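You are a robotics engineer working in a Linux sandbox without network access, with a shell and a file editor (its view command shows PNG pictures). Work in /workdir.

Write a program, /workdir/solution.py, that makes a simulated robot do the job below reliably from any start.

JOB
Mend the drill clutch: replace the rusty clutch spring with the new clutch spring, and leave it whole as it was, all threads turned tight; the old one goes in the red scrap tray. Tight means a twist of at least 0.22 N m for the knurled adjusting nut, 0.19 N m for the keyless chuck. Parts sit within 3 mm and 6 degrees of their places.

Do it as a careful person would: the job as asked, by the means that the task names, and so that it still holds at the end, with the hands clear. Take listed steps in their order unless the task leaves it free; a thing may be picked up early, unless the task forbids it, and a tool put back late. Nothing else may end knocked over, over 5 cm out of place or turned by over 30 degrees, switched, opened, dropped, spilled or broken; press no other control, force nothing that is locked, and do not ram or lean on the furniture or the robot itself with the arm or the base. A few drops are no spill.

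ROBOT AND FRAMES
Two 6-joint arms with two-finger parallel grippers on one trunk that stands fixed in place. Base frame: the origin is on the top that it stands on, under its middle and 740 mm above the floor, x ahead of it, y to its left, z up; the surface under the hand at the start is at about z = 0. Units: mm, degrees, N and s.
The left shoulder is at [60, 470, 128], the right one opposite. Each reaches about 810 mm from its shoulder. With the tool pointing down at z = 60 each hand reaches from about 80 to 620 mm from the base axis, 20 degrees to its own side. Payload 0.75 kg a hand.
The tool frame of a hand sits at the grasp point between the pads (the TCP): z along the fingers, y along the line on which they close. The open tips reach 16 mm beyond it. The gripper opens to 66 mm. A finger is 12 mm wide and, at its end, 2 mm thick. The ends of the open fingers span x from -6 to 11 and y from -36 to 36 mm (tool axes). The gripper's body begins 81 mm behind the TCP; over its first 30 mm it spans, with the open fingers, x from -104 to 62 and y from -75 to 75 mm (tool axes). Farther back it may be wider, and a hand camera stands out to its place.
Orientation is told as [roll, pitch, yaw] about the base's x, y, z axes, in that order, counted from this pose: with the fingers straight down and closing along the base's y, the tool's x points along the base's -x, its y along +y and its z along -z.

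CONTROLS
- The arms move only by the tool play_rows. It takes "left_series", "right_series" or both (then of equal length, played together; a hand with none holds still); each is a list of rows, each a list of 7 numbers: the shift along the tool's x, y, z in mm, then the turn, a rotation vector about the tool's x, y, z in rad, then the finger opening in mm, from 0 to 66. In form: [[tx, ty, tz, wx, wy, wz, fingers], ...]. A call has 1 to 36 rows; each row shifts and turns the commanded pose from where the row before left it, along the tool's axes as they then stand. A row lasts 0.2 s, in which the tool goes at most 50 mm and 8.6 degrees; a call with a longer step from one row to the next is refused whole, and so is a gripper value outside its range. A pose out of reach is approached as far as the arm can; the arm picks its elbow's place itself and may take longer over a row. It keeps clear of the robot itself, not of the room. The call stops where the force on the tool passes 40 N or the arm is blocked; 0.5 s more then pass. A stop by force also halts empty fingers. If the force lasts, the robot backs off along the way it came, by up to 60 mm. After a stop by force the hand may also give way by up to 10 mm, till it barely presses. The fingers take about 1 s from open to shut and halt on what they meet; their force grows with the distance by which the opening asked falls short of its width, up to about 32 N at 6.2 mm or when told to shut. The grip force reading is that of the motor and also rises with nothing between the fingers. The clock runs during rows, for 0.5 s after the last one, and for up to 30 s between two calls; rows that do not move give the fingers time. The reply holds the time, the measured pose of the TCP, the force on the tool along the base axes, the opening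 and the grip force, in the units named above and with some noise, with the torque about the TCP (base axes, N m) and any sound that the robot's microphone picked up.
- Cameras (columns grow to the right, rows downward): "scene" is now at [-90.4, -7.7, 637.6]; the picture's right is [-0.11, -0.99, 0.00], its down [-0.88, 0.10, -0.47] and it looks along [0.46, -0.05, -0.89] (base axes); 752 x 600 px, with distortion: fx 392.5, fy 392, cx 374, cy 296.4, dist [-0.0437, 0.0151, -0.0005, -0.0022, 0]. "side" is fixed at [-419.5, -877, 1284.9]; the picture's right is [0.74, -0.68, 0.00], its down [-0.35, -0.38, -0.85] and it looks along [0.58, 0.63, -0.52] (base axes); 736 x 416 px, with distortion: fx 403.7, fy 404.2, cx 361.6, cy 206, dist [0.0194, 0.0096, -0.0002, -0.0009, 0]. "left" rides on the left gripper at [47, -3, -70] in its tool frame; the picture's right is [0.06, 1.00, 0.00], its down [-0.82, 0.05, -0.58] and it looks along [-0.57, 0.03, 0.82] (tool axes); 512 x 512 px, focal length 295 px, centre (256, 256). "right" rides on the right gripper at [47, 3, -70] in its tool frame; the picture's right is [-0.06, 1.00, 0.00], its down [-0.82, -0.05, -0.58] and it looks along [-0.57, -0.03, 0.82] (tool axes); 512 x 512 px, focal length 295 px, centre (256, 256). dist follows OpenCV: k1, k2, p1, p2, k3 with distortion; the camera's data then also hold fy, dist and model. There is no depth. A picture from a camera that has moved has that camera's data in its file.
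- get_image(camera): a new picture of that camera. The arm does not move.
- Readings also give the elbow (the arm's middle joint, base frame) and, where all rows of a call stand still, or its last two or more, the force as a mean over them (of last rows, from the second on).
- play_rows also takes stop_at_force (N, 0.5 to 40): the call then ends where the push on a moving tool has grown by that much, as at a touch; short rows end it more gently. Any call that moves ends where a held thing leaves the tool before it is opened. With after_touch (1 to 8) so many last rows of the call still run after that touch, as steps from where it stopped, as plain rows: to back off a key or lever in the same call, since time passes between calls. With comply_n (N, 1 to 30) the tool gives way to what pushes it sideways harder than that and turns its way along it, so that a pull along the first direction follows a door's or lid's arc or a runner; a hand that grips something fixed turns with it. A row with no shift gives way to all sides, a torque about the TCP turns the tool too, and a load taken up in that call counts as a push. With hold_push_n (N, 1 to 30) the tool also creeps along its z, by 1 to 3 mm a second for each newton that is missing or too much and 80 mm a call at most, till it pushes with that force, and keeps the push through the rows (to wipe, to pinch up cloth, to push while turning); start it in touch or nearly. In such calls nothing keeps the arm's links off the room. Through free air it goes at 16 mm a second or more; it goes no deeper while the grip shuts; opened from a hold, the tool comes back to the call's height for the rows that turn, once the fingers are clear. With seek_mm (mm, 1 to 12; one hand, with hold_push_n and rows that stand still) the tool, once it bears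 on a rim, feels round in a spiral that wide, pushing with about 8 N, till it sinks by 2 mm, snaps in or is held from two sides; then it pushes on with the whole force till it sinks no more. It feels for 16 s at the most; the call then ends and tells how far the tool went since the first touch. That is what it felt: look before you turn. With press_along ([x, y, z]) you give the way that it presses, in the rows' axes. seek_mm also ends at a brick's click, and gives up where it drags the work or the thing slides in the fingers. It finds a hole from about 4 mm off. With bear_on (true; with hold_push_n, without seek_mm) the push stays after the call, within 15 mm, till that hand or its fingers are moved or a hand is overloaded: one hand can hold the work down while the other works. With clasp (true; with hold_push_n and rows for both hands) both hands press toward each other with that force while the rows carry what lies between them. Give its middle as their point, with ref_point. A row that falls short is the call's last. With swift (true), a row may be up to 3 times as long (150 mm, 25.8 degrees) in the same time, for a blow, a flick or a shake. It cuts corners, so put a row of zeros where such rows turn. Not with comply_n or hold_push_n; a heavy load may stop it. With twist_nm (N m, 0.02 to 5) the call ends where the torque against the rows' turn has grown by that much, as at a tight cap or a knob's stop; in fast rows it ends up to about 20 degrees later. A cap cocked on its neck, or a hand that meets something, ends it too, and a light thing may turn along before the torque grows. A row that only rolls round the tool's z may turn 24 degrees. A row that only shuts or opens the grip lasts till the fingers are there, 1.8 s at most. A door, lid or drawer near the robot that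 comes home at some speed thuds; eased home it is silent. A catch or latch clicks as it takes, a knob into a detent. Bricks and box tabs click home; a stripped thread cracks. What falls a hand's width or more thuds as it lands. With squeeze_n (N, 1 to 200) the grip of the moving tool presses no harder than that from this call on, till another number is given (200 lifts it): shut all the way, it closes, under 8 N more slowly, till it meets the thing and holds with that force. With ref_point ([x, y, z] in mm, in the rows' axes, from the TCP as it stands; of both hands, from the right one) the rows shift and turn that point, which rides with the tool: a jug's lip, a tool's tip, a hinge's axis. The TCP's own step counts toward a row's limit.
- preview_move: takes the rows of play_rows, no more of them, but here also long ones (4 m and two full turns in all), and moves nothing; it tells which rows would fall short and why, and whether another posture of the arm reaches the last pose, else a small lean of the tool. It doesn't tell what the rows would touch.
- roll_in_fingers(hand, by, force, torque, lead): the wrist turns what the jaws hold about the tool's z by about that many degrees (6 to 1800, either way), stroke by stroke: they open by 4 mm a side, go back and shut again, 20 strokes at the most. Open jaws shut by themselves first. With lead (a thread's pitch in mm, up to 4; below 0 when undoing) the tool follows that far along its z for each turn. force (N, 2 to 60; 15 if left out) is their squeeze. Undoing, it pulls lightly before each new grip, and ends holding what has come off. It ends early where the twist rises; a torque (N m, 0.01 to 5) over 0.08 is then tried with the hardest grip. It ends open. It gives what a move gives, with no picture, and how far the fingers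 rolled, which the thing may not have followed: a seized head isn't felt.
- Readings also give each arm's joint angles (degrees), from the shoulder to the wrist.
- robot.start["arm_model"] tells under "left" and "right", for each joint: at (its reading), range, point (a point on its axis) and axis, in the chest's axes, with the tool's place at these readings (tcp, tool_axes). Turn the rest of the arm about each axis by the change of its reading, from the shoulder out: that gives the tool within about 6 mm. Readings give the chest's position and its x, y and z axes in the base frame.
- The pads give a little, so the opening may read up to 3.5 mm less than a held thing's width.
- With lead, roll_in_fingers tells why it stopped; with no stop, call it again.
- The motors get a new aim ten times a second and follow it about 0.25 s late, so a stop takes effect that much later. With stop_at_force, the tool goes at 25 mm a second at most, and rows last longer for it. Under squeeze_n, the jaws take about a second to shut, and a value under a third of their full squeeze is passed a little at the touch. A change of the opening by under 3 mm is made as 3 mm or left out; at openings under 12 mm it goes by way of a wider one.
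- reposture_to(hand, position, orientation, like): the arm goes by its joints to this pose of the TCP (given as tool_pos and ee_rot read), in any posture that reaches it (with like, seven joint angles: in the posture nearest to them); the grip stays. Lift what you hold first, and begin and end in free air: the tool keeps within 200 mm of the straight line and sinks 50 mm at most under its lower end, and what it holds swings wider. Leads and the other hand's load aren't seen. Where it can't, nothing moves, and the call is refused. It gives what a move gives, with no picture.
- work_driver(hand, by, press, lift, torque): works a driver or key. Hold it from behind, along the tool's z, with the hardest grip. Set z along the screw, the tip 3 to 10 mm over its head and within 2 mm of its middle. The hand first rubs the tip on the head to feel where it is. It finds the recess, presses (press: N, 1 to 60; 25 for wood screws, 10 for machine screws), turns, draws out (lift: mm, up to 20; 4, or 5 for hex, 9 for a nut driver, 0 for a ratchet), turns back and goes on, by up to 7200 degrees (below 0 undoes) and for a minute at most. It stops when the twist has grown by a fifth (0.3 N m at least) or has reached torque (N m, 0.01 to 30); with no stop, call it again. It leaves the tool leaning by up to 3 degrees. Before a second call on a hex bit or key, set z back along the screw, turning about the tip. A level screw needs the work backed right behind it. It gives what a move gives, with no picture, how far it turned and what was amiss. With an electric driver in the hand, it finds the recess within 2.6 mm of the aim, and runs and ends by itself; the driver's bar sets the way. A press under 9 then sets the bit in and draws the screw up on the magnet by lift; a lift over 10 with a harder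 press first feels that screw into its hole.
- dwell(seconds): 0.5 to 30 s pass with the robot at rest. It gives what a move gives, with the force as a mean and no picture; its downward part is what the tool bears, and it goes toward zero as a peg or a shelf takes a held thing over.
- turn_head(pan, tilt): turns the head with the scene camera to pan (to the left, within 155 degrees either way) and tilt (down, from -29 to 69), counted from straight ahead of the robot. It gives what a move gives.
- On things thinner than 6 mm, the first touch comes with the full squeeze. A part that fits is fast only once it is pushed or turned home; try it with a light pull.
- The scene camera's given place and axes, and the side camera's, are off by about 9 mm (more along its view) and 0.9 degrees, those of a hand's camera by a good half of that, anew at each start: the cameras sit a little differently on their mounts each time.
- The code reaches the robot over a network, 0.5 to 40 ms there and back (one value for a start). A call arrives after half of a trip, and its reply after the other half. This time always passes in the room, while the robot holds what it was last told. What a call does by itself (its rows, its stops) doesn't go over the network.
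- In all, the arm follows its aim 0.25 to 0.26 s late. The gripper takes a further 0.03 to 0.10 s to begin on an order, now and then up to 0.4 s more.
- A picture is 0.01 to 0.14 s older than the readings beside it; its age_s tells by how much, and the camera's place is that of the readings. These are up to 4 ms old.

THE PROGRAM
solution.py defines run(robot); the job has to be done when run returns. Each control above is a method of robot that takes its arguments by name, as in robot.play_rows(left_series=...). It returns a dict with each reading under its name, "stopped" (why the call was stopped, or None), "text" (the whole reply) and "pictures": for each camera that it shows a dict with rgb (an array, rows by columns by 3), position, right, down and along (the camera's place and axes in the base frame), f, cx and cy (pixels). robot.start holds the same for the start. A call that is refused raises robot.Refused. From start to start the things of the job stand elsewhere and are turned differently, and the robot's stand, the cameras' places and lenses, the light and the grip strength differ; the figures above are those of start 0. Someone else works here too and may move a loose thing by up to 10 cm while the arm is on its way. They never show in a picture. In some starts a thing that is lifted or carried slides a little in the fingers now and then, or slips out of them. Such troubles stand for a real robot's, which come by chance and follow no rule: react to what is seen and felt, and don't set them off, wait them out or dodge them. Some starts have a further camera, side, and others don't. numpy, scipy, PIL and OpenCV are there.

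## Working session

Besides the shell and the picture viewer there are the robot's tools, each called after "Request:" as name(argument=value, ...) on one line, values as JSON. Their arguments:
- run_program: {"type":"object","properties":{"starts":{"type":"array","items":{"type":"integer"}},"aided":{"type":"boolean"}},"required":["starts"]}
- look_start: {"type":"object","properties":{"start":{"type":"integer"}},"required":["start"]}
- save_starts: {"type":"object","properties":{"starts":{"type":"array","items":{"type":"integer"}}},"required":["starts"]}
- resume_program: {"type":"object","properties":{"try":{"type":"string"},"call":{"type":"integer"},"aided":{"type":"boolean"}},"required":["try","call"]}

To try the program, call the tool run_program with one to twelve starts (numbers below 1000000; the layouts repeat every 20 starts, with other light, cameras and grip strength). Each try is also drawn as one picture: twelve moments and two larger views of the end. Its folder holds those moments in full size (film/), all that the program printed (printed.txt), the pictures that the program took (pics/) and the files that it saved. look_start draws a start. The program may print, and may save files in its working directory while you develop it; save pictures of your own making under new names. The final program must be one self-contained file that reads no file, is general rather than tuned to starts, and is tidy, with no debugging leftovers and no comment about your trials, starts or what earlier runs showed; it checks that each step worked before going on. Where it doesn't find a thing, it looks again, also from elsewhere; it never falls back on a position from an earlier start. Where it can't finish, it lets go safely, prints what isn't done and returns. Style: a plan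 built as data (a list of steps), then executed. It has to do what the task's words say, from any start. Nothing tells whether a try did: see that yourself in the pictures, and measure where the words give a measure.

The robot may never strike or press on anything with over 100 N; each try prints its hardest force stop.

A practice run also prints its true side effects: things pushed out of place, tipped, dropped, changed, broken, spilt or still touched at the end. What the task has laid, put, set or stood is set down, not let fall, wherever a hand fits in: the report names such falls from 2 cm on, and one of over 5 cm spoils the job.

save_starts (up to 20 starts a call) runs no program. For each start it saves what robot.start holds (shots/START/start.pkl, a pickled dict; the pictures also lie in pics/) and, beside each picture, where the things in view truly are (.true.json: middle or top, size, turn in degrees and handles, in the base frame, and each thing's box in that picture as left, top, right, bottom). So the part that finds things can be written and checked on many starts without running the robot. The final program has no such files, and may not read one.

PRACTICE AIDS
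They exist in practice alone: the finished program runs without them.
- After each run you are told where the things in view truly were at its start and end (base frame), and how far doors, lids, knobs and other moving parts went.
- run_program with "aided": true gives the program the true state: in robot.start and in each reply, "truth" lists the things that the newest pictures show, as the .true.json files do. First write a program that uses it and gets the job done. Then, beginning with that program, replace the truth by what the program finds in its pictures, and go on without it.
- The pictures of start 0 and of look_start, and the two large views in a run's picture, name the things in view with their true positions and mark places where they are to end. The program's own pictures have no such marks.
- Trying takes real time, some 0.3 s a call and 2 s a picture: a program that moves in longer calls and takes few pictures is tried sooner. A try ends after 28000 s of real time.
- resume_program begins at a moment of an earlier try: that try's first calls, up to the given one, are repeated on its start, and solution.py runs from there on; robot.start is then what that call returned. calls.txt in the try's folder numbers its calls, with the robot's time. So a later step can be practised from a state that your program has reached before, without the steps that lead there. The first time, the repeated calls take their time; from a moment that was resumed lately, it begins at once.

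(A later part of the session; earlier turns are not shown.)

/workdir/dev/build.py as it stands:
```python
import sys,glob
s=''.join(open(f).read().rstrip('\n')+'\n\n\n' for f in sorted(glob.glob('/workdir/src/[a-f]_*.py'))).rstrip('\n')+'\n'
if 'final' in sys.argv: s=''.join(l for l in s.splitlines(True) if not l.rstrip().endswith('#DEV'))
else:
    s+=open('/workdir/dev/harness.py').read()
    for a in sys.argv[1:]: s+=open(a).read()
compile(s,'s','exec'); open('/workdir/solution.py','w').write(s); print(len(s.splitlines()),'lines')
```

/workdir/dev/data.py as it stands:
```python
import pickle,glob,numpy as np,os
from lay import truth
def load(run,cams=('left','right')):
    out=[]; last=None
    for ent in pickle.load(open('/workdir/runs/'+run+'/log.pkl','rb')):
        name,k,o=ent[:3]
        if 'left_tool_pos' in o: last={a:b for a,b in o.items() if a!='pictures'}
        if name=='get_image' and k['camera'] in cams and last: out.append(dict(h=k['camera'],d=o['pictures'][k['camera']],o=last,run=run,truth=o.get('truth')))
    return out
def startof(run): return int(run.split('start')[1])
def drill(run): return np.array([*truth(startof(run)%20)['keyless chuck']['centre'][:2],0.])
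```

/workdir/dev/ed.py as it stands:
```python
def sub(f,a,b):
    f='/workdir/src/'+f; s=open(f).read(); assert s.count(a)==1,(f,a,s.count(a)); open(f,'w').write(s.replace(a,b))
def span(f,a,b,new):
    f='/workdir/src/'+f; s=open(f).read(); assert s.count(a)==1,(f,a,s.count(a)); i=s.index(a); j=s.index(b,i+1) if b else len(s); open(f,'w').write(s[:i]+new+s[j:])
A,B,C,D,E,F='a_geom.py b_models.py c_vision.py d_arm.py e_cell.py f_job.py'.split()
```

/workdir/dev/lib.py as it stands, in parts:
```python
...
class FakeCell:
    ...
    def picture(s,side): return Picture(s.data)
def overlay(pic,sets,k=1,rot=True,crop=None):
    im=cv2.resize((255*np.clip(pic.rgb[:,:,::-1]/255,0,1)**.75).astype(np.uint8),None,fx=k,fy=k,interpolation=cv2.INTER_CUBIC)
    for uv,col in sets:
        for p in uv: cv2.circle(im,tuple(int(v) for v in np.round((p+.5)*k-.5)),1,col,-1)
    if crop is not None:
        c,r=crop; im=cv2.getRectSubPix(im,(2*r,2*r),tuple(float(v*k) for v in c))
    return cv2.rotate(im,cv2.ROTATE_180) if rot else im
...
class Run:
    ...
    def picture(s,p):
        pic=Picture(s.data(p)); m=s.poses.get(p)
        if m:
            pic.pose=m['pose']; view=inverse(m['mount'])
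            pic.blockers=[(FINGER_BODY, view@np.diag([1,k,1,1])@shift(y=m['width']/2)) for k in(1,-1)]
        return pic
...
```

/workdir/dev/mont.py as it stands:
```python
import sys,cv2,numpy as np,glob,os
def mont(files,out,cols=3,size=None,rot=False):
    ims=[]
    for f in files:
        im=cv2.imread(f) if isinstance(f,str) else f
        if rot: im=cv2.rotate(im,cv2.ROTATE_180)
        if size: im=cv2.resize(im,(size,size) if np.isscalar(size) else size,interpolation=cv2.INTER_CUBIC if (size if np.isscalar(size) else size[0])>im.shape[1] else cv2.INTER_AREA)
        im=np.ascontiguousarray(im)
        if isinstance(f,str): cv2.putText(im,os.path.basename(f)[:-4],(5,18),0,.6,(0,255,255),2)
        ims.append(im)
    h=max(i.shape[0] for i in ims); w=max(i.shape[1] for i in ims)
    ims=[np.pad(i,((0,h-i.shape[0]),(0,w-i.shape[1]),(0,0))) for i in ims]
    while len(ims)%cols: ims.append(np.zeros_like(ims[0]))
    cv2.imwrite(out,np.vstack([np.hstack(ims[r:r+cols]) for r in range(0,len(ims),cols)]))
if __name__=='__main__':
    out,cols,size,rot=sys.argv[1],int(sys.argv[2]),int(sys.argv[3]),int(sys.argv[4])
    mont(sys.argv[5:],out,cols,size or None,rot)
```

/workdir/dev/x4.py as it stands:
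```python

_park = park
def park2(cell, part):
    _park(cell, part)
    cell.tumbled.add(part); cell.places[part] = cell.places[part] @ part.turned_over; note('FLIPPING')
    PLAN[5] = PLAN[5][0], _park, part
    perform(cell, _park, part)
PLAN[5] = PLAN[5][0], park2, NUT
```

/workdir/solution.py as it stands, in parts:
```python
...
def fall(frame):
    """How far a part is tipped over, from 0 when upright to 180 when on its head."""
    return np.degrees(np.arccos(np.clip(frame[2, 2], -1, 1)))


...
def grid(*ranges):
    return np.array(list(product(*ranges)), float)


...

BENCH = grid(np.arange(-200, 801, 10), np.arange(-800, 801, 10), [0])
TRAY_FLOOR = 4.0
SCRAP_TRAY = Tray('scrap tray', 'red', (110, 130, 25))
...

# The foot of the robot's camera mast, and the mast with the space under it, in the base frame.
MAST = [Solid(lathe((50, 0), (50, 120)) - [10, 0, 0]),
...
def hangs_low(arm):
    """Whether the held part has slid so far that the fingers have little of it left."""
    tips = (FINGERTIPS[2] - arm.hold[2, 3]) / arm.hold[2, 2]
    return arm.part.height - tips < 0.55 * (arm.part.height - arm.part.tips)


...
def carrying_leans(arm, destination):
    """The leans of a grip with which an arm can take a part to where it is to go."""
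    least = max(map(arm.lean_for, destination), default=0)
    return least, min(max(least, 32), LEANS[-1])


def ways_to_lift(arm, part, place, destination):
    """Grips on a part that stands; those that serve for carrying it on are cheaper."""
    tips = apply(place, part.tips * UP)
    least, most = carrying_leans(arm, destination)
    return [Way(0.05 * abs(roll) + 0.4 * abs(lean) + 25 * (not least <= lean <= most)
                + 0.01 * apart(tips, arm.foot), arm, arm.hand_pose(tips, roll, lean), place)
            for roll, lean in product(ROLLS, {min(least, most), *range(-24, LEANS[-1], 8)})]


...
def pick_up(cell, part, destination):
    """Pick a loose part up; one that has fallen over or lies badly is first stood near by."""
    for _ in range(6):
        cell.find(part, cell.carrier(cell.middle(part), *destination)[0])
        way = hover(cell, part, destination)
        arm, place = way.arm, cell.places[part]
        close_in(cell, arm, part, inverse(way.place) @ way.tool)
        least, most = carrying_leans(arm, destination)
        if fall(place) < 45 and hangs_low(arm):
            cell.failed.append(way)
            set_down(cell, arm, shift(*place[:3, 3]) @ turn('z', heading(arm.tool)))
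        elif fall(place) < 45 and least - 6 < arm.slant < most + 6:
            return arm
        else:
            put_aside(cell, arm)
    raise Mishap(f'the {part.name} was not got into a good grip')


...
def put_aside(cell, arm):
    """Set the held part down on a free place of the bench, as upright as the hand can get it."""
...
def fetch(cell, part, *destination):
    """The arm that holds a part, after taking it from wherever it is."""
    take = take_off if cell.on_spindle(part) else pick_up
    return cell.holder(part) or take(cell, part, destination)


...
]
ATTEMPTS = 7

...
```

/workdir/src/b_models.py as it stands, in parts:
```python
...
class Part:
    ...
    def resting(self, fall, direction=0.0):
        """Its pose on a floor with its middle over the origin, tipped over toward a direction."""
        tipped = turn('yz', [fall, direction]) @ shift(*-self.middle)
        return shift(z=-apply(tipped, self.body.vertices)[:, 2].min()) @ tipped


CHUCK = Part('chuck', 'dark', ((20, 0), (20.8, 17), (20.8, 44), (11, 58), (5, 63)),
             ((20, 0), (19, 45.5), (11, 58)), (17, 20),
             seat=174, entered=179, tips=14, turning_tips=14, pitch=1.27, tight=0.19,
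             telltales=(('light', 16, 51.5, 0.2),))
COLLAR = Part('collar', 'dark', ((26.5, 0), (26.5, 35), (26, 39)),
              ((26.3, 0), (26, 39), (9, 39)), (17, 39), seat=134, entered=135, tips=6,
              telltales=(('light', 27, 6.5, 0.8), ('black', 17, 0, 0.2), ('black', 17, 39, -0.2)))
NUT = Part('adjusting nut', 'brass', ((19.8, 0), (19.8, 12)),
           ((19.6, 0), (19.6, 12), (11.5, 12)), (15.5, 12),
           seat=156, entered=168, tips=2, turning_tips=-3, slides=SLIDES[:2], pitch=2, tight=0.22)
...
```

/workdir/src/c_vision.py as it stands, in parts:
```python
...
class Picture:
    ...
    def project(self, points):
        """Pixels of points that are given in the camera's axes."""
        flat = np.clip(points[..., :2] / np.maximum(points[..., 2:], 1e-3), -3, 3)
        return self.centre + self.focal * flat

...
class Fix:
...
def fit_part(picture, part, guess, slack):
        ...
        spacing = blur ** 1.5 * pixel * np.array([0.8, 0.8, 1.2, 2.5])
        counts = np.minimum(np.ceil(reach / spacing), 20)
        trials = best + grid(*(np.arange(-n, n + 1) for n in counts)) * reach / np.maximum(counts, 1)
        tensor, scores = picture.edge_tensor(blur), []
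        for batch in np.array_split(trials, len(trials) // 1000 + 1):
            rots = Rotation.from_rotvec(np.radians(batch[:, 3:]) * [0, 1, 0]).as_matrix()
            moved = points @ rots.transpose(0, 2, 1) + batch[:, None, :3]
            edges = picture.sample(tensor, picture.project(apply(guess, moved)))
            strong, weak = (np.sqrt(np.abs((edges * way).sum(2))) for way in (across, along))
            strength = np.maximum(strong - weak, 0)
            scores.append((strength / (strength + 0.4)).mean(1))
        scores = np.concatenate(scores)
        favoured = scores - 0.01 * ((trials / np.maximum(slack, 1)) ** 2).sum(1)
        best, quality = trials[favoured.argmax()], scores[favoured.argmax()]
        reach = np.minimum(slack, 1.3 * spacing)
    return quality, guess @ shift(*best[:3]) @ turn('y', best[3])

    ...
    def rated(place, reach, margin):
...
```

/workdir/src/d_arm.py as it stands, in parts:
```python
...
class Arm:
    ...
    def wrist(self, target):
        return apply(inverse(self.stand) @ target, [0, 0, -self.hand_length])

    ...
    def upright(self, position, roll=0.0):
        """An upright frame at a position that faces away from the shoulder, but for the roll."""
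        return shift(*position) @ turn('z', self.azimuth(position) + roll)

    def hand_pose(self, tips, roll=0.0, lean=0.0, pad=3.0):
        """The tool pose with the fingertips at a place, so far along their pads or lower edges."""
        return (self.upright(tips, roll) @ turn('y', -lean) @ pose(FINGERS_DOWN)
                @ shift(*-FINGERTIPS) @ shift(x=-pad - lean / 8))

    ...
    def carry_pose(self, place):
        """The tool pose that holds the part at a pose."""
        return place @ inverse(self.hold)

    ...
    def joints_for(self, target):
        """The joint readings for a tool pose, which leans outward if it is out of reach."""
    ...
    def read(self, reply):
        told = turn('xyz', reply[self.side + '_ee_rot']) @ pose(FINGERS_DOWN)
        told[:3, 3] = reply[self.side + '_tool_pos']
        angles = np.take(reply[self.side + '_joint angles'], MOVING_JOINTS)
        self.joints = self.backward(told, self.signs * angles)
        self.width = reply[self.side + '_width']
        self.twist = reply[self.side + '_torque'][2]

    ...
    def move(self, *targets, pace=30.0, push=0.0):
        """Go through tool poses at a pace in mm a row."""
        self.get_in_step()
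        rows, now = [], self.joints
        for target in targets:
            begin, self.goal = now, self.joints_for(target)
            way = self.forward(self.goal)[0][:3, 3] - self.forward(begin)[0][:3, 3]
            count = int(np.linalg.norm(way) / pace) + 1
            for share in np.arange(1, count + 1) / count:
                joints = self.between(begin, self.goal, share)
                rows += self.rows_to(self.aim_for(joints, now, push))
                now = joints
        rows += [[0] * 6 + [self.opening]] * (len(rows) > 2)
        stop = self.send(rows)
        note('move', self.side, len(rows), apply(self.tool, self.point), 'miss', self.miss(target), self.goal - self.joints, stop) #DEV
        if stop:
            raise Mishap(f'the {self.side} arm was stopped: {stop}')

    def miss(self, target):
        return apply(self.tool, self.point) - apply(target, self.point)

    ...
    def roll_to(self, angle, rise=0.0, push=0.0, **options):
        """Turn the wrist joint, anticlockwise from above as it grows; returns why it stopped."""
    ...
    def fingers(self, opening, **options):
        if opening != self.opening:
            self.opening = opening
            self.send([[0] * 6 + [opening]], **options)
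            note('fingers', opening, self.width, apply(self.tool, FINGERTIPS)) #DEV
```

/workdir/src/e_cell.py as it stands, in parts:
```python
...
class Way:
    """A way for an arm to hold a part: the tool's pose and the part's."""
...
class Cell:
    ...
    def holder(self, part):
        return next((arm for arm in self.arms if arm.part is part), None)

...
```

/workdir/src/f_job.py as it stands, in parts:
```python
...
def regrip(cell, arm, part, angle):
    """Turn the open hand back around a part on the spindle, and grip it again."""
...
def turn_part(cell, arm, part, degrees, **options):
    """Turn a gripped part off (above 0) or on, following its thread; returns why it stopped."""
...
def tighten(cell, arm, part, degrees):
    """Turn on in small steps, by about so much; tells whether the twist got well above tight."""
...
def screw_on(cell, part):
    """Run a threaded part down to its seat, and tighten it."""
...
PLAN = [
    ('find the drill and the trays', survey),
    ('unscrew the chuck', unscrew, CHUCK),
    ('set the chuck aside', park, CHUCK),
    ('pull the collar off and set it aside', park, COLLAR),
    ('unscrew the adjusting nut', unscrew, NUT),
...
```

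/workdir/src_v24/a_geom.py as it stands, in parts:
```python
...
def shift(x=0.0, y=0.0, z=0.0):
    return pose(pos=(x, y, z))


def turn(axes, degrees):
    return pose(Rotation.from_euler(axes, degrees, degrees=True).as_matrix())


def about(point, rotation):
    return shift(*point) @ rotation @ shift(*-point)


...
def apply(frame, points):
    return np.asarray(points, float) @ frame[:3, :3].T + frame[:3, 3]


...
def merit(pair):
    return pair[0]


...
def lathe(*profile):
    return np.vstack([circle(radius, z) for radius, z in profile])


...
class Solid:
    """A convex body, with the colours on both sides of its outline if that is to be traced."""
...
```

View /workdir/pics/a.png

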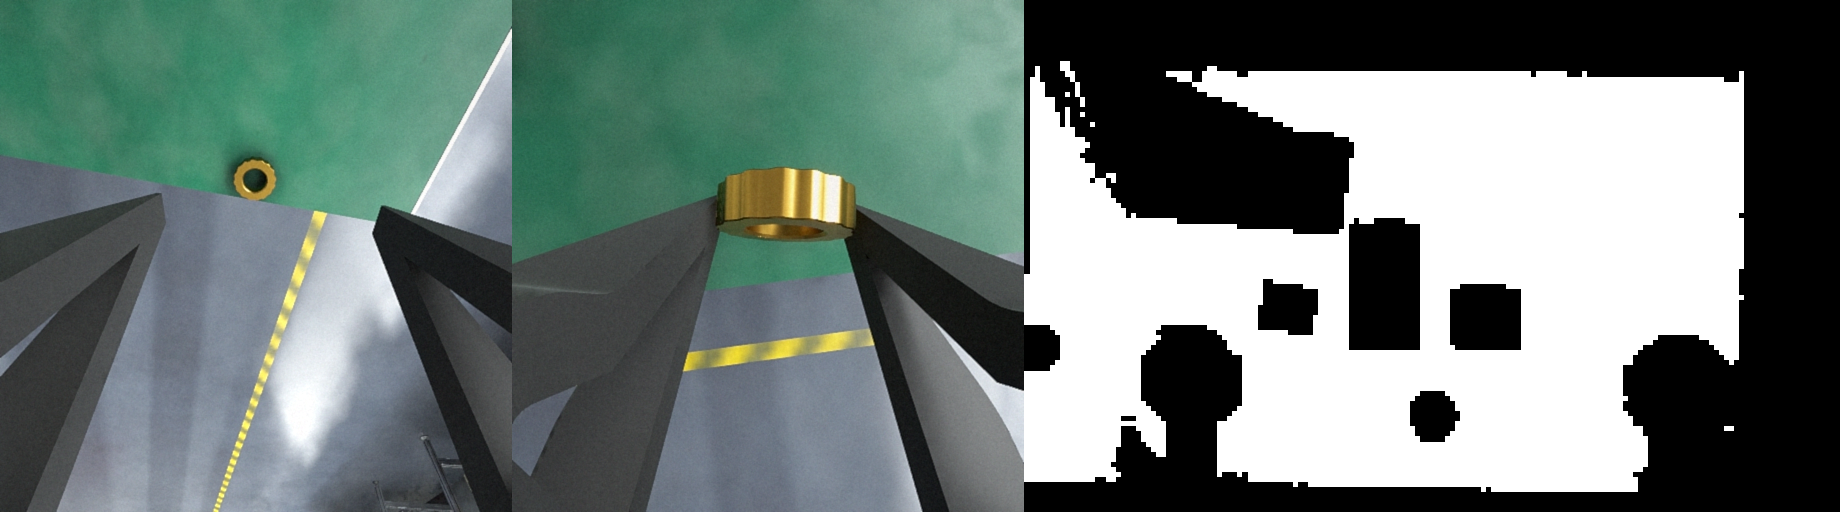

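```bash
cd /workdir; cat > dev/e62.py <<'E'
import sys; sys.path.insert(0,'/workdir/dev')
from ed import *
sub(D,"""        for target in targets:
            begin, self.goal = now, self.joints_for(target)
""","""        for goal in [self.joints_for(target) for target in targets]:
            begin, self.goal = now, goal
""")
sub(D,"'miss', self.miss(target), self.goal - self.joints, stop) #DEV","'miss', self.miss(targets[-1]), self.goal - self.joints, stop) #DEV")
sub(B,"BENCH = grid(np.arange(-200, 801, 10), np.arange(-800, 801, 10), [0])\n","")
sub(B,"# The foot of the robot's camera mast","""# Points on the plane of the bench, out to beyond the reach of the arms.
BENCH = grid(np.arange(-200, 801, 10), np.arange(-960, 961, 10), [0])

# The foot of the robot's camera mast""")
sub(F,"""def ways_to_lift(""","""def can_carry(arm, destination):
    least, most = carrying_leans(arm, destination)
    return least - 6 < arm.slant < most + 6


def ways_to_lift(""")
sub(F,"""        least, most = carrying_leans(arm, destination)
        if fall(place) < 45 and hangs_low(arm):""","""        if fall(place) < 45 and hangs_low(arm):""")
sub(F,"elif fall(place) < 45 and least - 6 < arm.slant < most + 6:","elif fall(place) < 45 and can_carry(arm, destination):")
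sub(F,'''    """The arm that holds a part, after taking it from wherever it is."""
''','''    """The arm that holds a part fit for its destination, after taking it from wherever it is."""
    arm = cell.holder(part)
    if arm and not can_carry(arm, destination):
        put_aside(cell, arm)
''')
sub(F,"ATTEMPTS = 7","ATTEMPTS = 9")
E
python3 dev/e62.py; python3 dev/build.py final; python3 - <<'E'
L=open('/workdir/solution.py').read().splitlines()
for i,l in enumerate(L,1):
    if len(l)>100: print(i,len(l),l)
E
grep -n "first\b" src/e_cell.py src/d_arm.py | head -20; grep -n "merit" src/c_vision.py
```

```text
1798 lines
230 102         Solid(np.r_[lathe((28, 0), (28, 120)) - [10, 0, 0], lathe((28, 0), (28, 580)) - [170, 0, 0]])]
551 101         trials = best + grid(*(np.arange(-n, n + 1) for n in counts)) * reach / np.maximum(counts, 1)
582 102         _, place = max((rated(shift(*near) @ part.resting(tipped, direction), 15 + part.height / 2, 3)
584 101         score, place = max((rated(about(apply(place, part.middle), turn('z', swing)) @ place, 3, 1.5)
621 103         self.design_mount = shift(47.2, -2.9 * sign, -70.2) @ turn('xyz', [-35.1, 0, 90 - 3.45 * sign])
701 105         """The joint readings for a tool pose, or None if that is too far or bends the wrist too much."""
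882 104         """Make the commanded posture known again after a stop, backing off from the mast if need be."""
1057 101         """How far points are from steep mounds wherever neither bench nor known things were seen."""
1148 101         """Go to a tool pose at a height that clears what is on the way, unless it is a short hop."""
1177 101         """Look for a tray, near its last place if it has one, and note where it is if it is seen."""
1500 103                 arm, arm.hand_pose(tips, roll, lean), arm.upright(ground, roll) @ part.resting(tipped))
1599 102         ways.append(Way(cost + 0.05 * abs(roll) + 4 * abs(tipped), arm, arm.carry_pose(place), place))
src/e_cell.py:7:# Where an arm looks from at first: distance, swing away from the drill, and roll of the hand.
src/e_cell.py:187:        """Hand pictures of the bench: of a place first, then around it ever farther out."""
src/e_cell.py:188:        first = (60, 0) if arm.part is None else (-25, 0)
src/e_cell.py:189:        for short, swing in first, (130, 0), (60, 20), (60, -20), (160, 40), (160, -40), (-60, 0):
src/e_cell.py:191:            height = self.top + 20 if (short, swing) == first else VIEW_HEIGHT
src/d_arm.py:274:        for first in range(0, len(rows), 36):
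src/d_arm.py:275:            series = np.array(rows[first:first + 36], float).tolist()
src/d_arm.py:320:        first, last = self.forward(self.aim)[0], self.forward(aim)[0]
src/d_arm.py:321:        count = int(max(np.linalg.norm(last[:3, 3] - first[:3, 3]) / 45,
src/d_arm.py:323:                        np.degrees(np.linalg.norm(step_between(first, last)[3:])) / 8)) + 1
src/d_arm.py:328:    def between(self, first, second, share):
src/d_arm.py:331:                                for joints in (first, second)])
src/d_arm.py:334:        joints = first + (second - first) * share
90:        merit = (gate > 0.6) * (gate + 0.5 * jump) * (1 - 0.3 * np.abs(offsets[4:-4]) / reach)
91:        found = pixels + normals * offsets[4:-4][merit.argmax(1)][:, None]
100:        return found - normals * EDGE_BIAS[colours[0]], (merit.max(1) > 0) & self.within(found)
144:                                        reach, margin) for swing in swings), key=merit)
259:    """The merit and pose of a loose part near a place, be it upright, lying or on its head."""
274:                        for direction in directions), key=merit)
276:                            for swing in swings), key=merit)
280:    return max(results, key=merit)
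```

```bash
cd /workdir; cat > dev/e63.py <<'E'
import sys; sys.path.insert(0,'/workdir/dev')
from ed import *
sub(B,"""        Solid(np.r_[lathe((28, 0), (28, 120)) - [10, 0, 0], lathe((28, 0), (28, 580)) - [170, 0, 0]])]""",
"""        Solid(np.r_[lathe((28, 0), (28, 120)) - [10, 0, 0],
                    lathe((28, 0), (28, 580)) - [170, 0, 0]])]""")
sub(C,"""        trials = best + grid(*(np.arange(-n, n + 1) for n in counts)) * reach / np.maximum(counts, 1)
""","""        steps = reach / np.maximum(counts, 1)
        trials = best + steps * grid(*(np.arange(-n, n + 1) for n in counts))
""")
sub(C,"""        _, place = max((rated(shift(*near) @ part.resting(tipped, direction), 15 + part.height / 2, 3)
                        for direction in directions), key=merit)
        score, place = max((rated(about(apply(place, part.middle), turn('z', swing)) @ place, 3, 1.5)
                            for swing in swings), key=merit)
""","""        guesses = [shift(*near) @ part.resting(tipped, direction) for direction in directions]
        _, place = max((rated(guess, 15 + part.height / 2, 3) for guess in guesses), key=merit)
        guesses = [about(apply(place, part.middle), turn('z', swing)) @ place for swing in swings]
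        score, place = max((rated(guess, 3, 1.5) for guess in guesses), key=merit)
""")
sub(C,"        merit = (gate > 0.6) * (gate + 0.5 * jump) * (1 - 0.3 * np.abs(offsets[4:-4]) / reach)","        scores = (gate > 0.6) * (gate + 0.5 * jump) * (1 - 0.3 * np.abs(offsets[4:-4]) / reach)")
sub(C,"[merit.argmax(1)]","[scores.argmax(1)]")
sub(C,"(merit.max(1) > 0)","(scores.max(1) > 0)")
sub(C,"(edges * way).sum(2))) for way in (across, along))","(edges * axis).sum(2))) for axis in (across, along))")
sub(D,"""        self.design_mount = shift(47.2, -2.9 * sign, -70.2) @ turn('xyz', [-35.1, 0, 90 - 3.45 * sign])
""","""        self.design_mount = (shift(47.2, -2.9 * sign, -70.2)
                             @ turn('xyz', [-35.1, 0, 90 - 3.45 * sign]))
""")
sub(D,"The joint readings for a tool pose, or None if that is too far or bends the wrist too much.","The joint readings for a tool pose, or None if it is too far or cramps the wrist.")
sub(D,"Make the commanded posture known again after a stop, backing off from the mast if need be.","Make the commanded posture known again after a stop; back off if that is refused.")
sub(E,"How far points are from steep mounds wherever neither bench nor known things were seen.","How far points are from steep mounds wherever no bench and no known thing was seen.")
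sub(E,"Go to a tool pose at a height that clears what is on the way, unless it is a short hop.","Go to a tool pose, above whatever is on the way unless it is a short hop.")
sub(E,"Look for a tray, near its last place if it has one, and note where it is if it is seen.","Look for a tray, near its last place if it has one, and note where it is seen.")
sub(F,"""                arm, arm.hand_pose(tips, roll, lean), arm.upright(ground, roll) @ part.resting(tipped))
""","""                arm, arm.hand_pose(tips, roll, lean),
                arm.upright(ground, roll) @ part.resting(tipped))
""")
sub(F,"""        ways.append(Way(cost + 0.05 * abs(roll) + 4 * abs(tipped), arm, arm.carry_pose(place), place))
""","""        awkwardness = 0.05 * abs(roll) + 4 * abs(tipped)
        ways.append(Way(cost + awkwardness, arm, arm.carry_pose(place), place))
""")
E
python3 dev/e63.py; python3 dev/build.py final; python3 dev/names.py long;  python3 dev/build.py dev/x4.py
```

```text
1803 lines
undefined {'part', 'self'} unused {'run'}
unused attrs {'__post_init__', '__init__'}
unknown attrs set()
long []
1880 lines
```

Request:
run_program(starts=[51,71,45,91,94,98])

```text
start 51: the program ran to its end; ended at 717 s after 463 calls; force stops 0; side effects: none; picture: runs/046_start51/film.png
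truly, at the start (base frame, mm): clutch spring middle [202.0, 289.0, 12.0], turned -97.0 degrees; clutch collar middle [180.0, 100.0, 154.0], turned -90.0 degrees; keyless chuck middle [180.0, 100.0, 206.0], turned -90.0 degrees; red scrap tray top [190.0, -100.0, 4.0], turned -90.0 degrees; leaflet middle [459.0, 392.0, 133.0], turned -94.0 degrees; spares tray middle [202.0, 289.0, 6.0], turned -97.0 degrees
truly, at the end (base frame, mm): clutch spring middle [180.0, 99.0, 148.0], turned -133.0 degrees; clutch collar middle [180.0, 100.0, 154.0], turned -90.0 degrees; keyless chuck middle [180.0, 100.0, 206.0], turned 72.0 degrees; rusty clutch spring middle [192.0, -94.0, 12.0], turned -95.0 degrees; red scrap tray top [190.0, -100.0, 4.0], turned -90.0 degrees; leaflet middle [459.0, 392.0, 133.0], turned -94.0 degrees; spares tray middle [203.0, 289.0, 6.0], turned -97.0 degrees
Setback: the left arm was stopped: stopped in row 4 (left hand): the held thing left the tool; the commanded pose is now the measured one.
The new spring is in, the drill is whole and tight, and the old spring is scrapped.
clock 717.2 calls 463 pics 90 cpu 46

start 71: the program ran to its end; ended at 677 s after 453 calls; force stops 0; side effects: none; picture: runs/046_start71/film.png
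truly, at the start (base frame, mm): clutch spring middle [202.0, 289.0, 12.0], turned -97.0 degrees; clutch collar middle [180.0, 100.0, 154.0], turned -90.0 degrees; keyless chuck middle [180.0, 100.0, 206.0], turned -90.0 degrees; red scrap tray top [190.0, -100.0, 4.0], turned -90.0 degrees; leaflet middle [459.0, 392.0, 133.0], turned -94.0 degrees; spares tray middle [202.0, 289.0, 6.0], turned -97.0 degrees
truly, at the end (base frame, mm): clutch spring middle [180.0, 100.0, 148.0], turned -134.0 degrees; clutch collar middle [180.0, 100.0, 154.0], turned -93.0 degrees; keyless chuck middle [180.0, 100.0, 206.0], turned 58.0 degrees; rusty clutch spring middle [191.0, -97.0, 12.0], turned -95.0 degrees; red scrap tray top [190.0, -100.0, 4.0], turned -90.0 degrees; leaflet middle [459.0, 392.0, 133.0], turned -94.0 degrees; spares tray middle [202.0, 289.0, 6.0], turned -97.0 degrees
Setback: the left arm was stopped: stopped in row 5 (left hand): the held thing left the tool; the commanded pose is now the measured one.
The new spring is in, the drill is whole and tight, and the old spring is scrapped.
clock 677.5 calls 453 pics 85 cpu 43

start 45: the program ran to its end; ended at 833 s after 553 calls; force stops 0; side effects: none; picture: runs/046_start45/film.png
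truly, at the start (base frame, mm): clutch spring middle [246.0, 335.0, 12.0], turned -105.0 degrees; clutch collar middle [180.0, 100.0, 154.0], turned -90.0 degrees; keyless chuck middle [180.0, 100.0, 206.0], turned -90.0 degrees; red scrap tray top [190.0, -100.0, 4.0], turned -90.0 degrees; leaflet middle [458.0, 399.0, 133.0], turned -95.0 degrees; spares tray middle [246.0, 335.0, 6.0], turned -105.0 degrees
truly, at the end (base frame, mm): clutch spring middle [180.0, 101.0, 148.0], turned -173.0 degrees; clutch collar middle [180.0, 100.0, 154.0], turned -90.0 degrees; keyless chuck middle [180.0, 100.0, 206.0], turned 73.0 degrees; rusty clutch spring middle [192.0, -101.0, 12.0], turned -91.0 degrees; red scrap tray top [190.0, -100.0, 4.0], turned -90.0 degrees; leaflet middle [458.0, 399.0, 133.0], turned -95.0 degrees; spares tray middle [246.0, 335.0, 6.0], turned -105.0 degrees
Setback: the adjusting nut did not find its place on the spindle.
The new spring is in, the drill is whole and tight, and the old spring is scrapped.
clock 833.4 calls 553 pics 114 cpu 60

start 91: the program ran to its end; ended at 879 s after 561 calls; force stops 0; side effects: none; picture: runs/046_start91/film.png
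truly, at the start (base frame, mm): clutch spring middle [202.0, 289.0, 12.0], turned -97.0 degrees; clutch collar middle [180.0, 100.0, 154.0], turned -90.0 degrees; keyless chuck middle [180.0, 100.0, 206.0], turned -90.0 degrees; red scrap tray top [190.0, -100.0, 4.0], turned -90.0 degrees; leaflet middle [459.0, 392.0, 133.0], turned -94.0 degrees; spares tray middle [202.0, 289.0, 6.0], turned -97.0 degrees
truly, at the end (base frame, mm): clutch spring middle [180.0, 101.0, 148.0], turned -134.0 degrees; clutch collar middle [180.0, 100.0, 154.0], turned -90.0 degrees; keyless chuck middle [180.0, 100.0, 206.0], turned 69.0 degrees; rusty clutch spring middle [190.0, -100.0, 12.0], turned -94.0 degrees; red scrap tray top [190.0, -100.0, 4.0], turned -90.0 degrees; leaflet middle [459.0, 392.0, 133.0], turned -94.0 degrees; spares tray middle [202.0, 289.0, 6.0], turned -97.0 degrees
Setback: the adjusting nut did not find its place on the spindle.
The new spring is in, the drill is whole and tight, and the old spring is scrapped.
clock 878.7 calls 561 pics 114 cpu 59

start 94: the program ran to its end; ended at 847 s after 566 calls; force stops 0; side effects: none; picture: runs/046_start94/film.png
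truly, at the start (base frame, mm): clutch spring middle [244.0, 178.0, 12.0], turned -75.0 degrees; clutch collar middle [180.0, 0.0, 154.0], turned -90.0 degrees; keyless chuck middle [180.0, 0.0, 206.0], turned -90.0 degrees; red scrap tray top [190.0, -200.0, 4.0], turned -90.0 degrees; scrap tray middle [190.0, -200.0, 13.0], turned -90.0 degrees; spares tray middle [244.0, 178.0, 6.0], turned -75.0 degrees; leaflet middle [566.0, 195.0, 133.0], turned -90.0 degrees
truly, at the end (base frame, mm): clutch collar middle [180.0, 0.0, 154.0], turned -90.0 degrees; keyless chuck middle [180.0, 0.0, 206.0], turned 52.0 degrees; rusty clutch spring middle [191.0, -200.0, 12.0], turned -86.0 degrees; red scrap tray top [190.0, -200.0, 4.0], turned -90.0 degrees; scrap tray middle [190.0, -200.0, 13.0], turned -90.0 degrees
Setback: the adjusting nut did not find its place on the spindle.
The new spring is in, the drill is whole and tight, and the old spring is scrapped.
clock 846.7 calls 566 pics 114 cpu 61

start 98: the program ran to its end; ended at 815 s after 552 calls; force stops 0; side effects: none; picture: runs/046_start98/film.png
truly, at the start (base frame, mm): clutch spring middle [118.0, 312.0, 12.0], turned -66.0 degrees; clutch collar middle [180.0, 100.0, 154.0], turned -90.0 degrees; keyless chuck middle [180.0, 100.0, 206.0], turned -90.0 degrees; red scrap tray top [190.0, -100.0, 4.0], turned -90.0 degrees; spares tray middle [118.0, 312.0, 6.0], turned -66.0 degrees; leaflet middle [576.0, 276.0, 133.0], turned -89.0 degrees
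truly, at the end (base frame, mm): clutch spring middle [180.0, 101.0, 148.0], turned 167.0 degrees; clutch collar middle [180.0, 100.0, 154.0], turned -90.0 degrees; keyless chuck middle [180.0, 100.0, 206.0], turned 69.0 degrees; rusty clutch spring middle [192.0, -98.0, 12.0], turned -96.0 degrees; red scrap tray top [190.0, -100.0, 4.0], turned -90.0 degrees; spares tray middle [118.0, 312.0, 6.0], turned -66.0 degrees; leaflet middle [576.0, 276.0, 133.0], turned -89.0 degrees
Setback: the adjusting nut did not find its place on the spindle.
The new spring is in, the drill is whole and tight, and the old spring is scrapped.
clock 814.8 calls 552 pics 114 cpu 60
```

```bash
cd /workdir; cat > dev/x7.py <<'E'

def probe(cell, part):
    screw_on(cell, part)
    arm = cell.worker
    regrip(cell, arm, part, 0)
    out = []
    for _ in range(28):
        turn_part(cell, arm, part, 1.5); out.append(round(arm.twist, 2))
    print(part.name, 'undoing', out)
    print('again', tighten(cell, arm, part, 120), round(arm.twist, 2))
    arm.fingers(part.opening); arm.roll_to(0)
PLAN[9] = PLAN[9][0], probe, NUT
PLAN[13] = PLAN[13][0], probe, CHUCK
E
python3 dev/build.py dev/x7.py; grep -h -o -i "heard[^']*" runs/04*/notes.txt | sed -E 's/[0-9.]+//g' | sort | uniq -c | sort -rn | head
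```

```text
1885 lines
     45 heard: thud
     32 heard: pop
     28 heard: snap
```

Request:
run_program(starts=[80,82,87,89])

```text
start 80: the program ran to its end; ended at 789 s after 532 calls; force stops 0; side effects: none; picture: runs/047_start80/film.png
truly, at the start (base frame, mm): clutch spring middle [145.0, 151.0, 12.0], turned -62.0 degrees; clutch collar middle [230.0, 0.0, 154.0], turned -90.0 degrees; keyless chuck middle [230.0, 0.0, 206.0], turned -90.0 degrees; red scrap tray top [240.0, -200.0, 4.0], turned -90.0 degrees; leaflet middle [473.0, 371.0, 133.0], turned -79.0 degrees; scrap tray middle [240.0, -200.0, 13.0], turned -90.0 degrees
truly, at the end (base frame, mm): clutch spring middle [230.0, 1.0, 148.0], turned -13.0 degrees; clutch collar middle [230.0, 0.0, 154.0], turned -90.0 degrees; keyless chuck middle [230.0, 0.0, 206.0], turned 42.0 degrees; rusty clutch spring middle [239.0, -201.0, 12.0], turned -119.0 degrees; red scrap tray top [240.0, -200.0, 4.0], turned -90.0 degrees; leaflet middle [473.0, 371.0, 133.0], turned -79.0 degrees; scrap tray middle [240.0, -200.0, 13.0], turned -90.0 degrees
adjusting nut undoing [-0.12, -0.27, -0.35, -0.37, -0.27, -0.19, -0.13, -0.1, -0.1, -0.07, -0.04, -0.04, -0.05, -0.04, -0.08, -0.01, -0.06, -0.07, -0.05, -0.05, -0.05, -0.1, -0.05, -0.05, -0.03, -0.07, -0.05, -0.04]
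again True 0.5
chuck undoing [-0.13, -0.37, -0.36, -0.36, -0.35, -0.38, -0.34, -0.33, -0.3, -0.3, -0.26, -0.25, -0.22, -0.2, -0.16, -0.2, -0.12, -0.1, -0.1, -0.04, -0.02, -0.08, -0.05, -0.08, -0.06, -0.07, -0.04, -0.04]
again True 0.46
The new spring is in, the drill is whole and tight, and the old spring is scrapped.
clock 789.3 calls 532 pics 78 cpu 38

start 82: the program ran to its end; ended at 703 s after 503 calls; force stops 0; side effects: none; picture: runs/047_start82/film.png
truly, at the start (base frame, mm): clutch spring middle [220.0, 258.0, 12.0], turned -108.0 degrees; clutch collar middle [180.0, 100.0, 154.0], turned -90.0 degrees; keyless chuck middle [180.0, 100.0, 206.0], turned -90.0 degrees; red scrap tray top [190.0, -100.0, 4.0], turned -90.0 degrees; leaflet middle [454.0, 416.0, 133.0], turned -91.0 degrees; spares tray middle [220.0, 258.0, 6.0], turned -108.0 degrees
truly, at the end (base frame, mm): clutch spring middle [180.0, 100.0, 148.0], turned -157.0 degrees; clutch collar middle [180.0, 100.0, 154.0], turned -90.0 degrees; keyless chuck middle [180.0, 100.0, 206.0], turned 39.0 degrees; rusty clutch spring middle [189.0, -98.0, 12.0], turned -94.0 degrees; red scrap tray top [190.0, -100.0, 4.0], turned -90.0 degrees; leaflet middle [454.0, 416.0, 133.0], turned -91.0 degrees; spares tray middle [220.0, 258.0, 6.0], turned -108.0 degrees
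adjusting nut undoing [-0.26, -0.4, -0.35, -0.3, -0.26, -0.11, -0.29, -0.13, -0.29, -0.3, -0.23, -0.17, -0.13, -0.16, -0.1, -0.12, -0.1, -0.05, -0.09, -0.05, -0.03, -0.05, -0.07, -0.08, -0.13, -0.06, -0.04, -0.05]
again True 0.5
chuck undoing [-0.28, -0.47, -0.42, -0.38, -0.42, -0.34, -0.28, -0.31, -0.25, -0.25, -0.27, -0.21, -0.13, -0.17, -0.17, -0.09, -0.09, -0.06, -0.06, -0.08, -0.07, -0.1, -0.06, -0.06, -0.08, 0.0, -0.09, -0.06]
again True 0.46
The new spring is in, the drill is whole and tight, and the old spring is scrapped.
clock 703.3 calls 503 pics 74 cpu 37

start 87: the program ran to its end; ended at 739 s after 525 calls; force stops 0; side effects: none; picture: runs/047_start87/film.png
truly, at the start (base frame, mm): clutch spring middle [275.0, 213.0, 12.0], turned -60.0 degrees; clutch collar middle [180.0, 50.0, 154.0], turned -90.0 degrees; keyless chuck middle [180.0, 50.0, 206.0], turned -90.0 degrees; red scrap tray top [190.0, -150.0, 4.0], turned -90.0 degrees; leaflet middle [511.0, 344.0, 133.0], turned -101.0 degrees; spares tray middle [275.0, 213.0, 6.0], turned -60.0 degrees
truly, at the end (base frame, mm): clutch collar middle [180.0, 50.0, 154.0], turned -90.0 degrees; keyless chuck middle [180.0, 50.0, 206.0], turned 43.0 degrees; rusty clutch spring middle [187.0, -151.0, 12.0], turned -100.0 degrees; red scrap tray top [190.0, -150.0, 4.0], turned -90.0 degrees; leaflet middle [511.0, 344.0, 133.0], turned -101.0 degrees; spares tray middle [275.0, 213.0, 6.0], turned -60.0 degrees
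adjusting nut undoing [-0.12, -0.35, -0.31, -0.21, -0.21, -0.14, -0.13, -0.12, -0.09, -0.1, -0.06, -0.06, -0.04, -0.08, -0.04, -0.05, -0.01, -0.08, -0.06, -0.05, -0.02, -0.02, -0.03, -0.02, -0.07, -0.08, -0.06, -0.05]
again True 0.52
Setback: the chuck is no longer where it was.
chuck undoing [-0.2, -0.42, -0.4, -0.36, -0.42, -0.34, -0.31, -0.3, -0.26, -0.22, -0.22, -0.2, -0.18, -0.15, -0.11, -0.06, -0.08, -0.07, -0.04, -0.05, -0.06, -0.08, -0.06, -0.06, -0.06, -0.04, -0.05, -0.08]
again True 0.38
The new spring is in, the drill is whole and tight, and the old spring is scrapped.
clock 739.4 calls 525 pics 81 cpu 40

start 89: the program ran to its end; ended at 690 s after 512 calls; force stops 0; side effects: none; picture: runs/047_start89/film.png
truly, at the start (base frame, mm): clutch spring middle [151.0, 64.0, 12.0], turned -75.0 degrees; clutch collar middle [180.0, -100.0, 154.0], turned -90.0 degrees; keyless chuck middle [180.0, -100.0, 206.0], turned -90.0 degrees; red scrap tray top [190.0, -300.0, 4.0], turned -90.0 degrees; leaflet middle [412.0, 230.0, 133.0], turned -87.0 degrees; scrap tray middle [190.0, -300.0, 13.0], turned -90.0 degrees
truly, at the end (base frame, mm): clutch spring middle [180.0, -101.0, 148.0], turned -84.0 degrees; clutch collar middle [180.0, -100.0, 154.0], turned -90.0 degrees; keyless chuck middle [180.0, -100.0, 206.0], turned 64.0 degrees; rusty clutch spring middle [189.0, -302.0, 12.0], turned -126.0 degrees; red scrap tray top [190.0, -300.0, 4.0], turned -90.0 degrees; leaflet middle [412.0, 230.0, 133.0], turned -87.0 degrees; scrap tray middle [190.0, -300.0, 13.0], turned -90.0 degrees
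adjusting nut undoing [-0.2, -0.3, -0.22, -0.19, -0.14, -0.1, -0.07, -0.1, -0.09, -0.04, -0.03, -0.05, -0.04, -0.08, -0.04, -0.07, -0.04, -0.08, -0.05, -0.03, -0.01, -0.06, -0.05, -0.05, -0.01, -0.07, -0.05, -0.09]
again True 0.49
chuck undoing [-0.27, -0.43, -0.39, -0.39, -0.35, -0.34, -0.31, -0.31, -0.24, -0.23, -0.26, -0.2, -0.2, -0.15, -0.15, -0.11, -0.04, -0.09, -0.09, -0.06, -0.09, -0.04, -0.06, -0.03, -0.04, -0.07, -0.03, -0.08]
again True 0.37
The new spring is in, the drill is whole and tight, and the old spring is scrapped.
clock 689.8 calls 512 pics 73 cpu 36
```

```bash
cd /workdir/dev; cat > an55.py <<'E'
from lib import *
ims=[]
for name in ('044_start63','044_start65','047_start80'):
    R=Run(name); seen=set()
    for q,n,T,_ in R.show:
        if n=='collar' and q not in seen and len(ims)<12:
            seen.add(q)
            if len(seen)%2: continue
            pic=R.picture(q); c=pic.project(apply(T,COLLAR.middle))
            ims.append(np.ascontiguousarray(overlay(pic,[],k=2,crop=(c,190))))
mont(ims,'/workdir/pics/a.png',4)
E
python3 an55.py
```

```text
(no output)
```

View /workdir/pics/a.png

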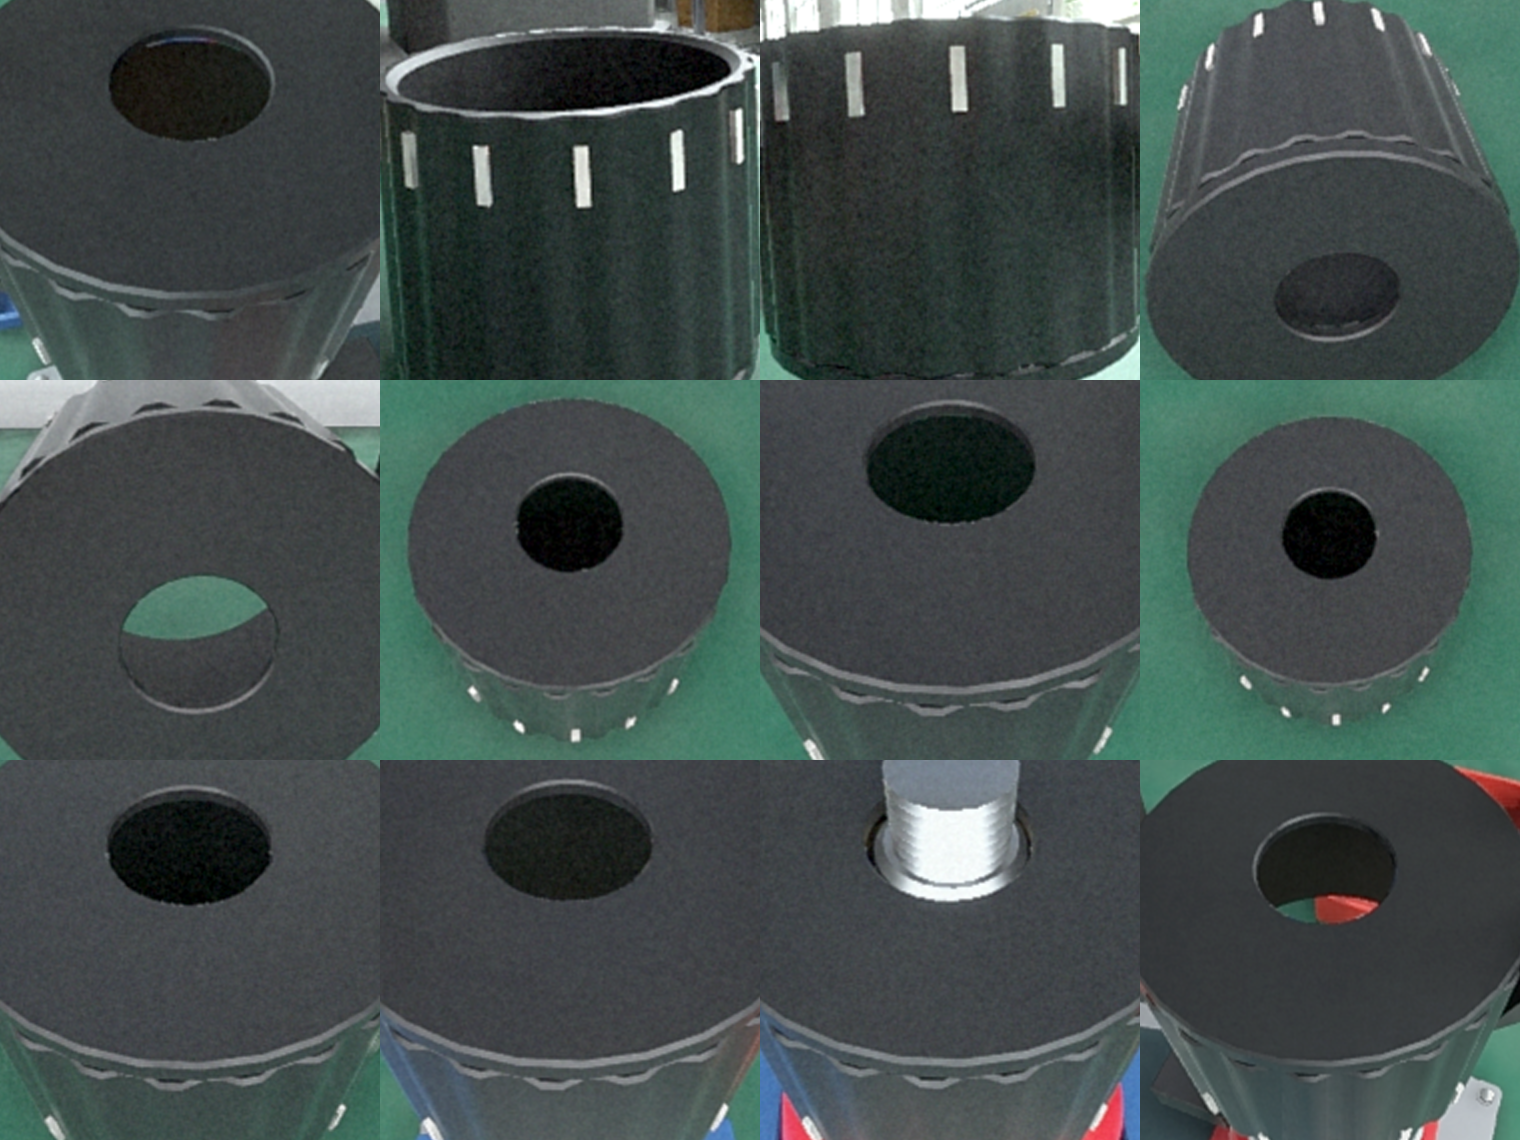

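```bash
cd /workdir; cp -r src src_v25; python3 dev/build.py
```

```text
1872 lines
```

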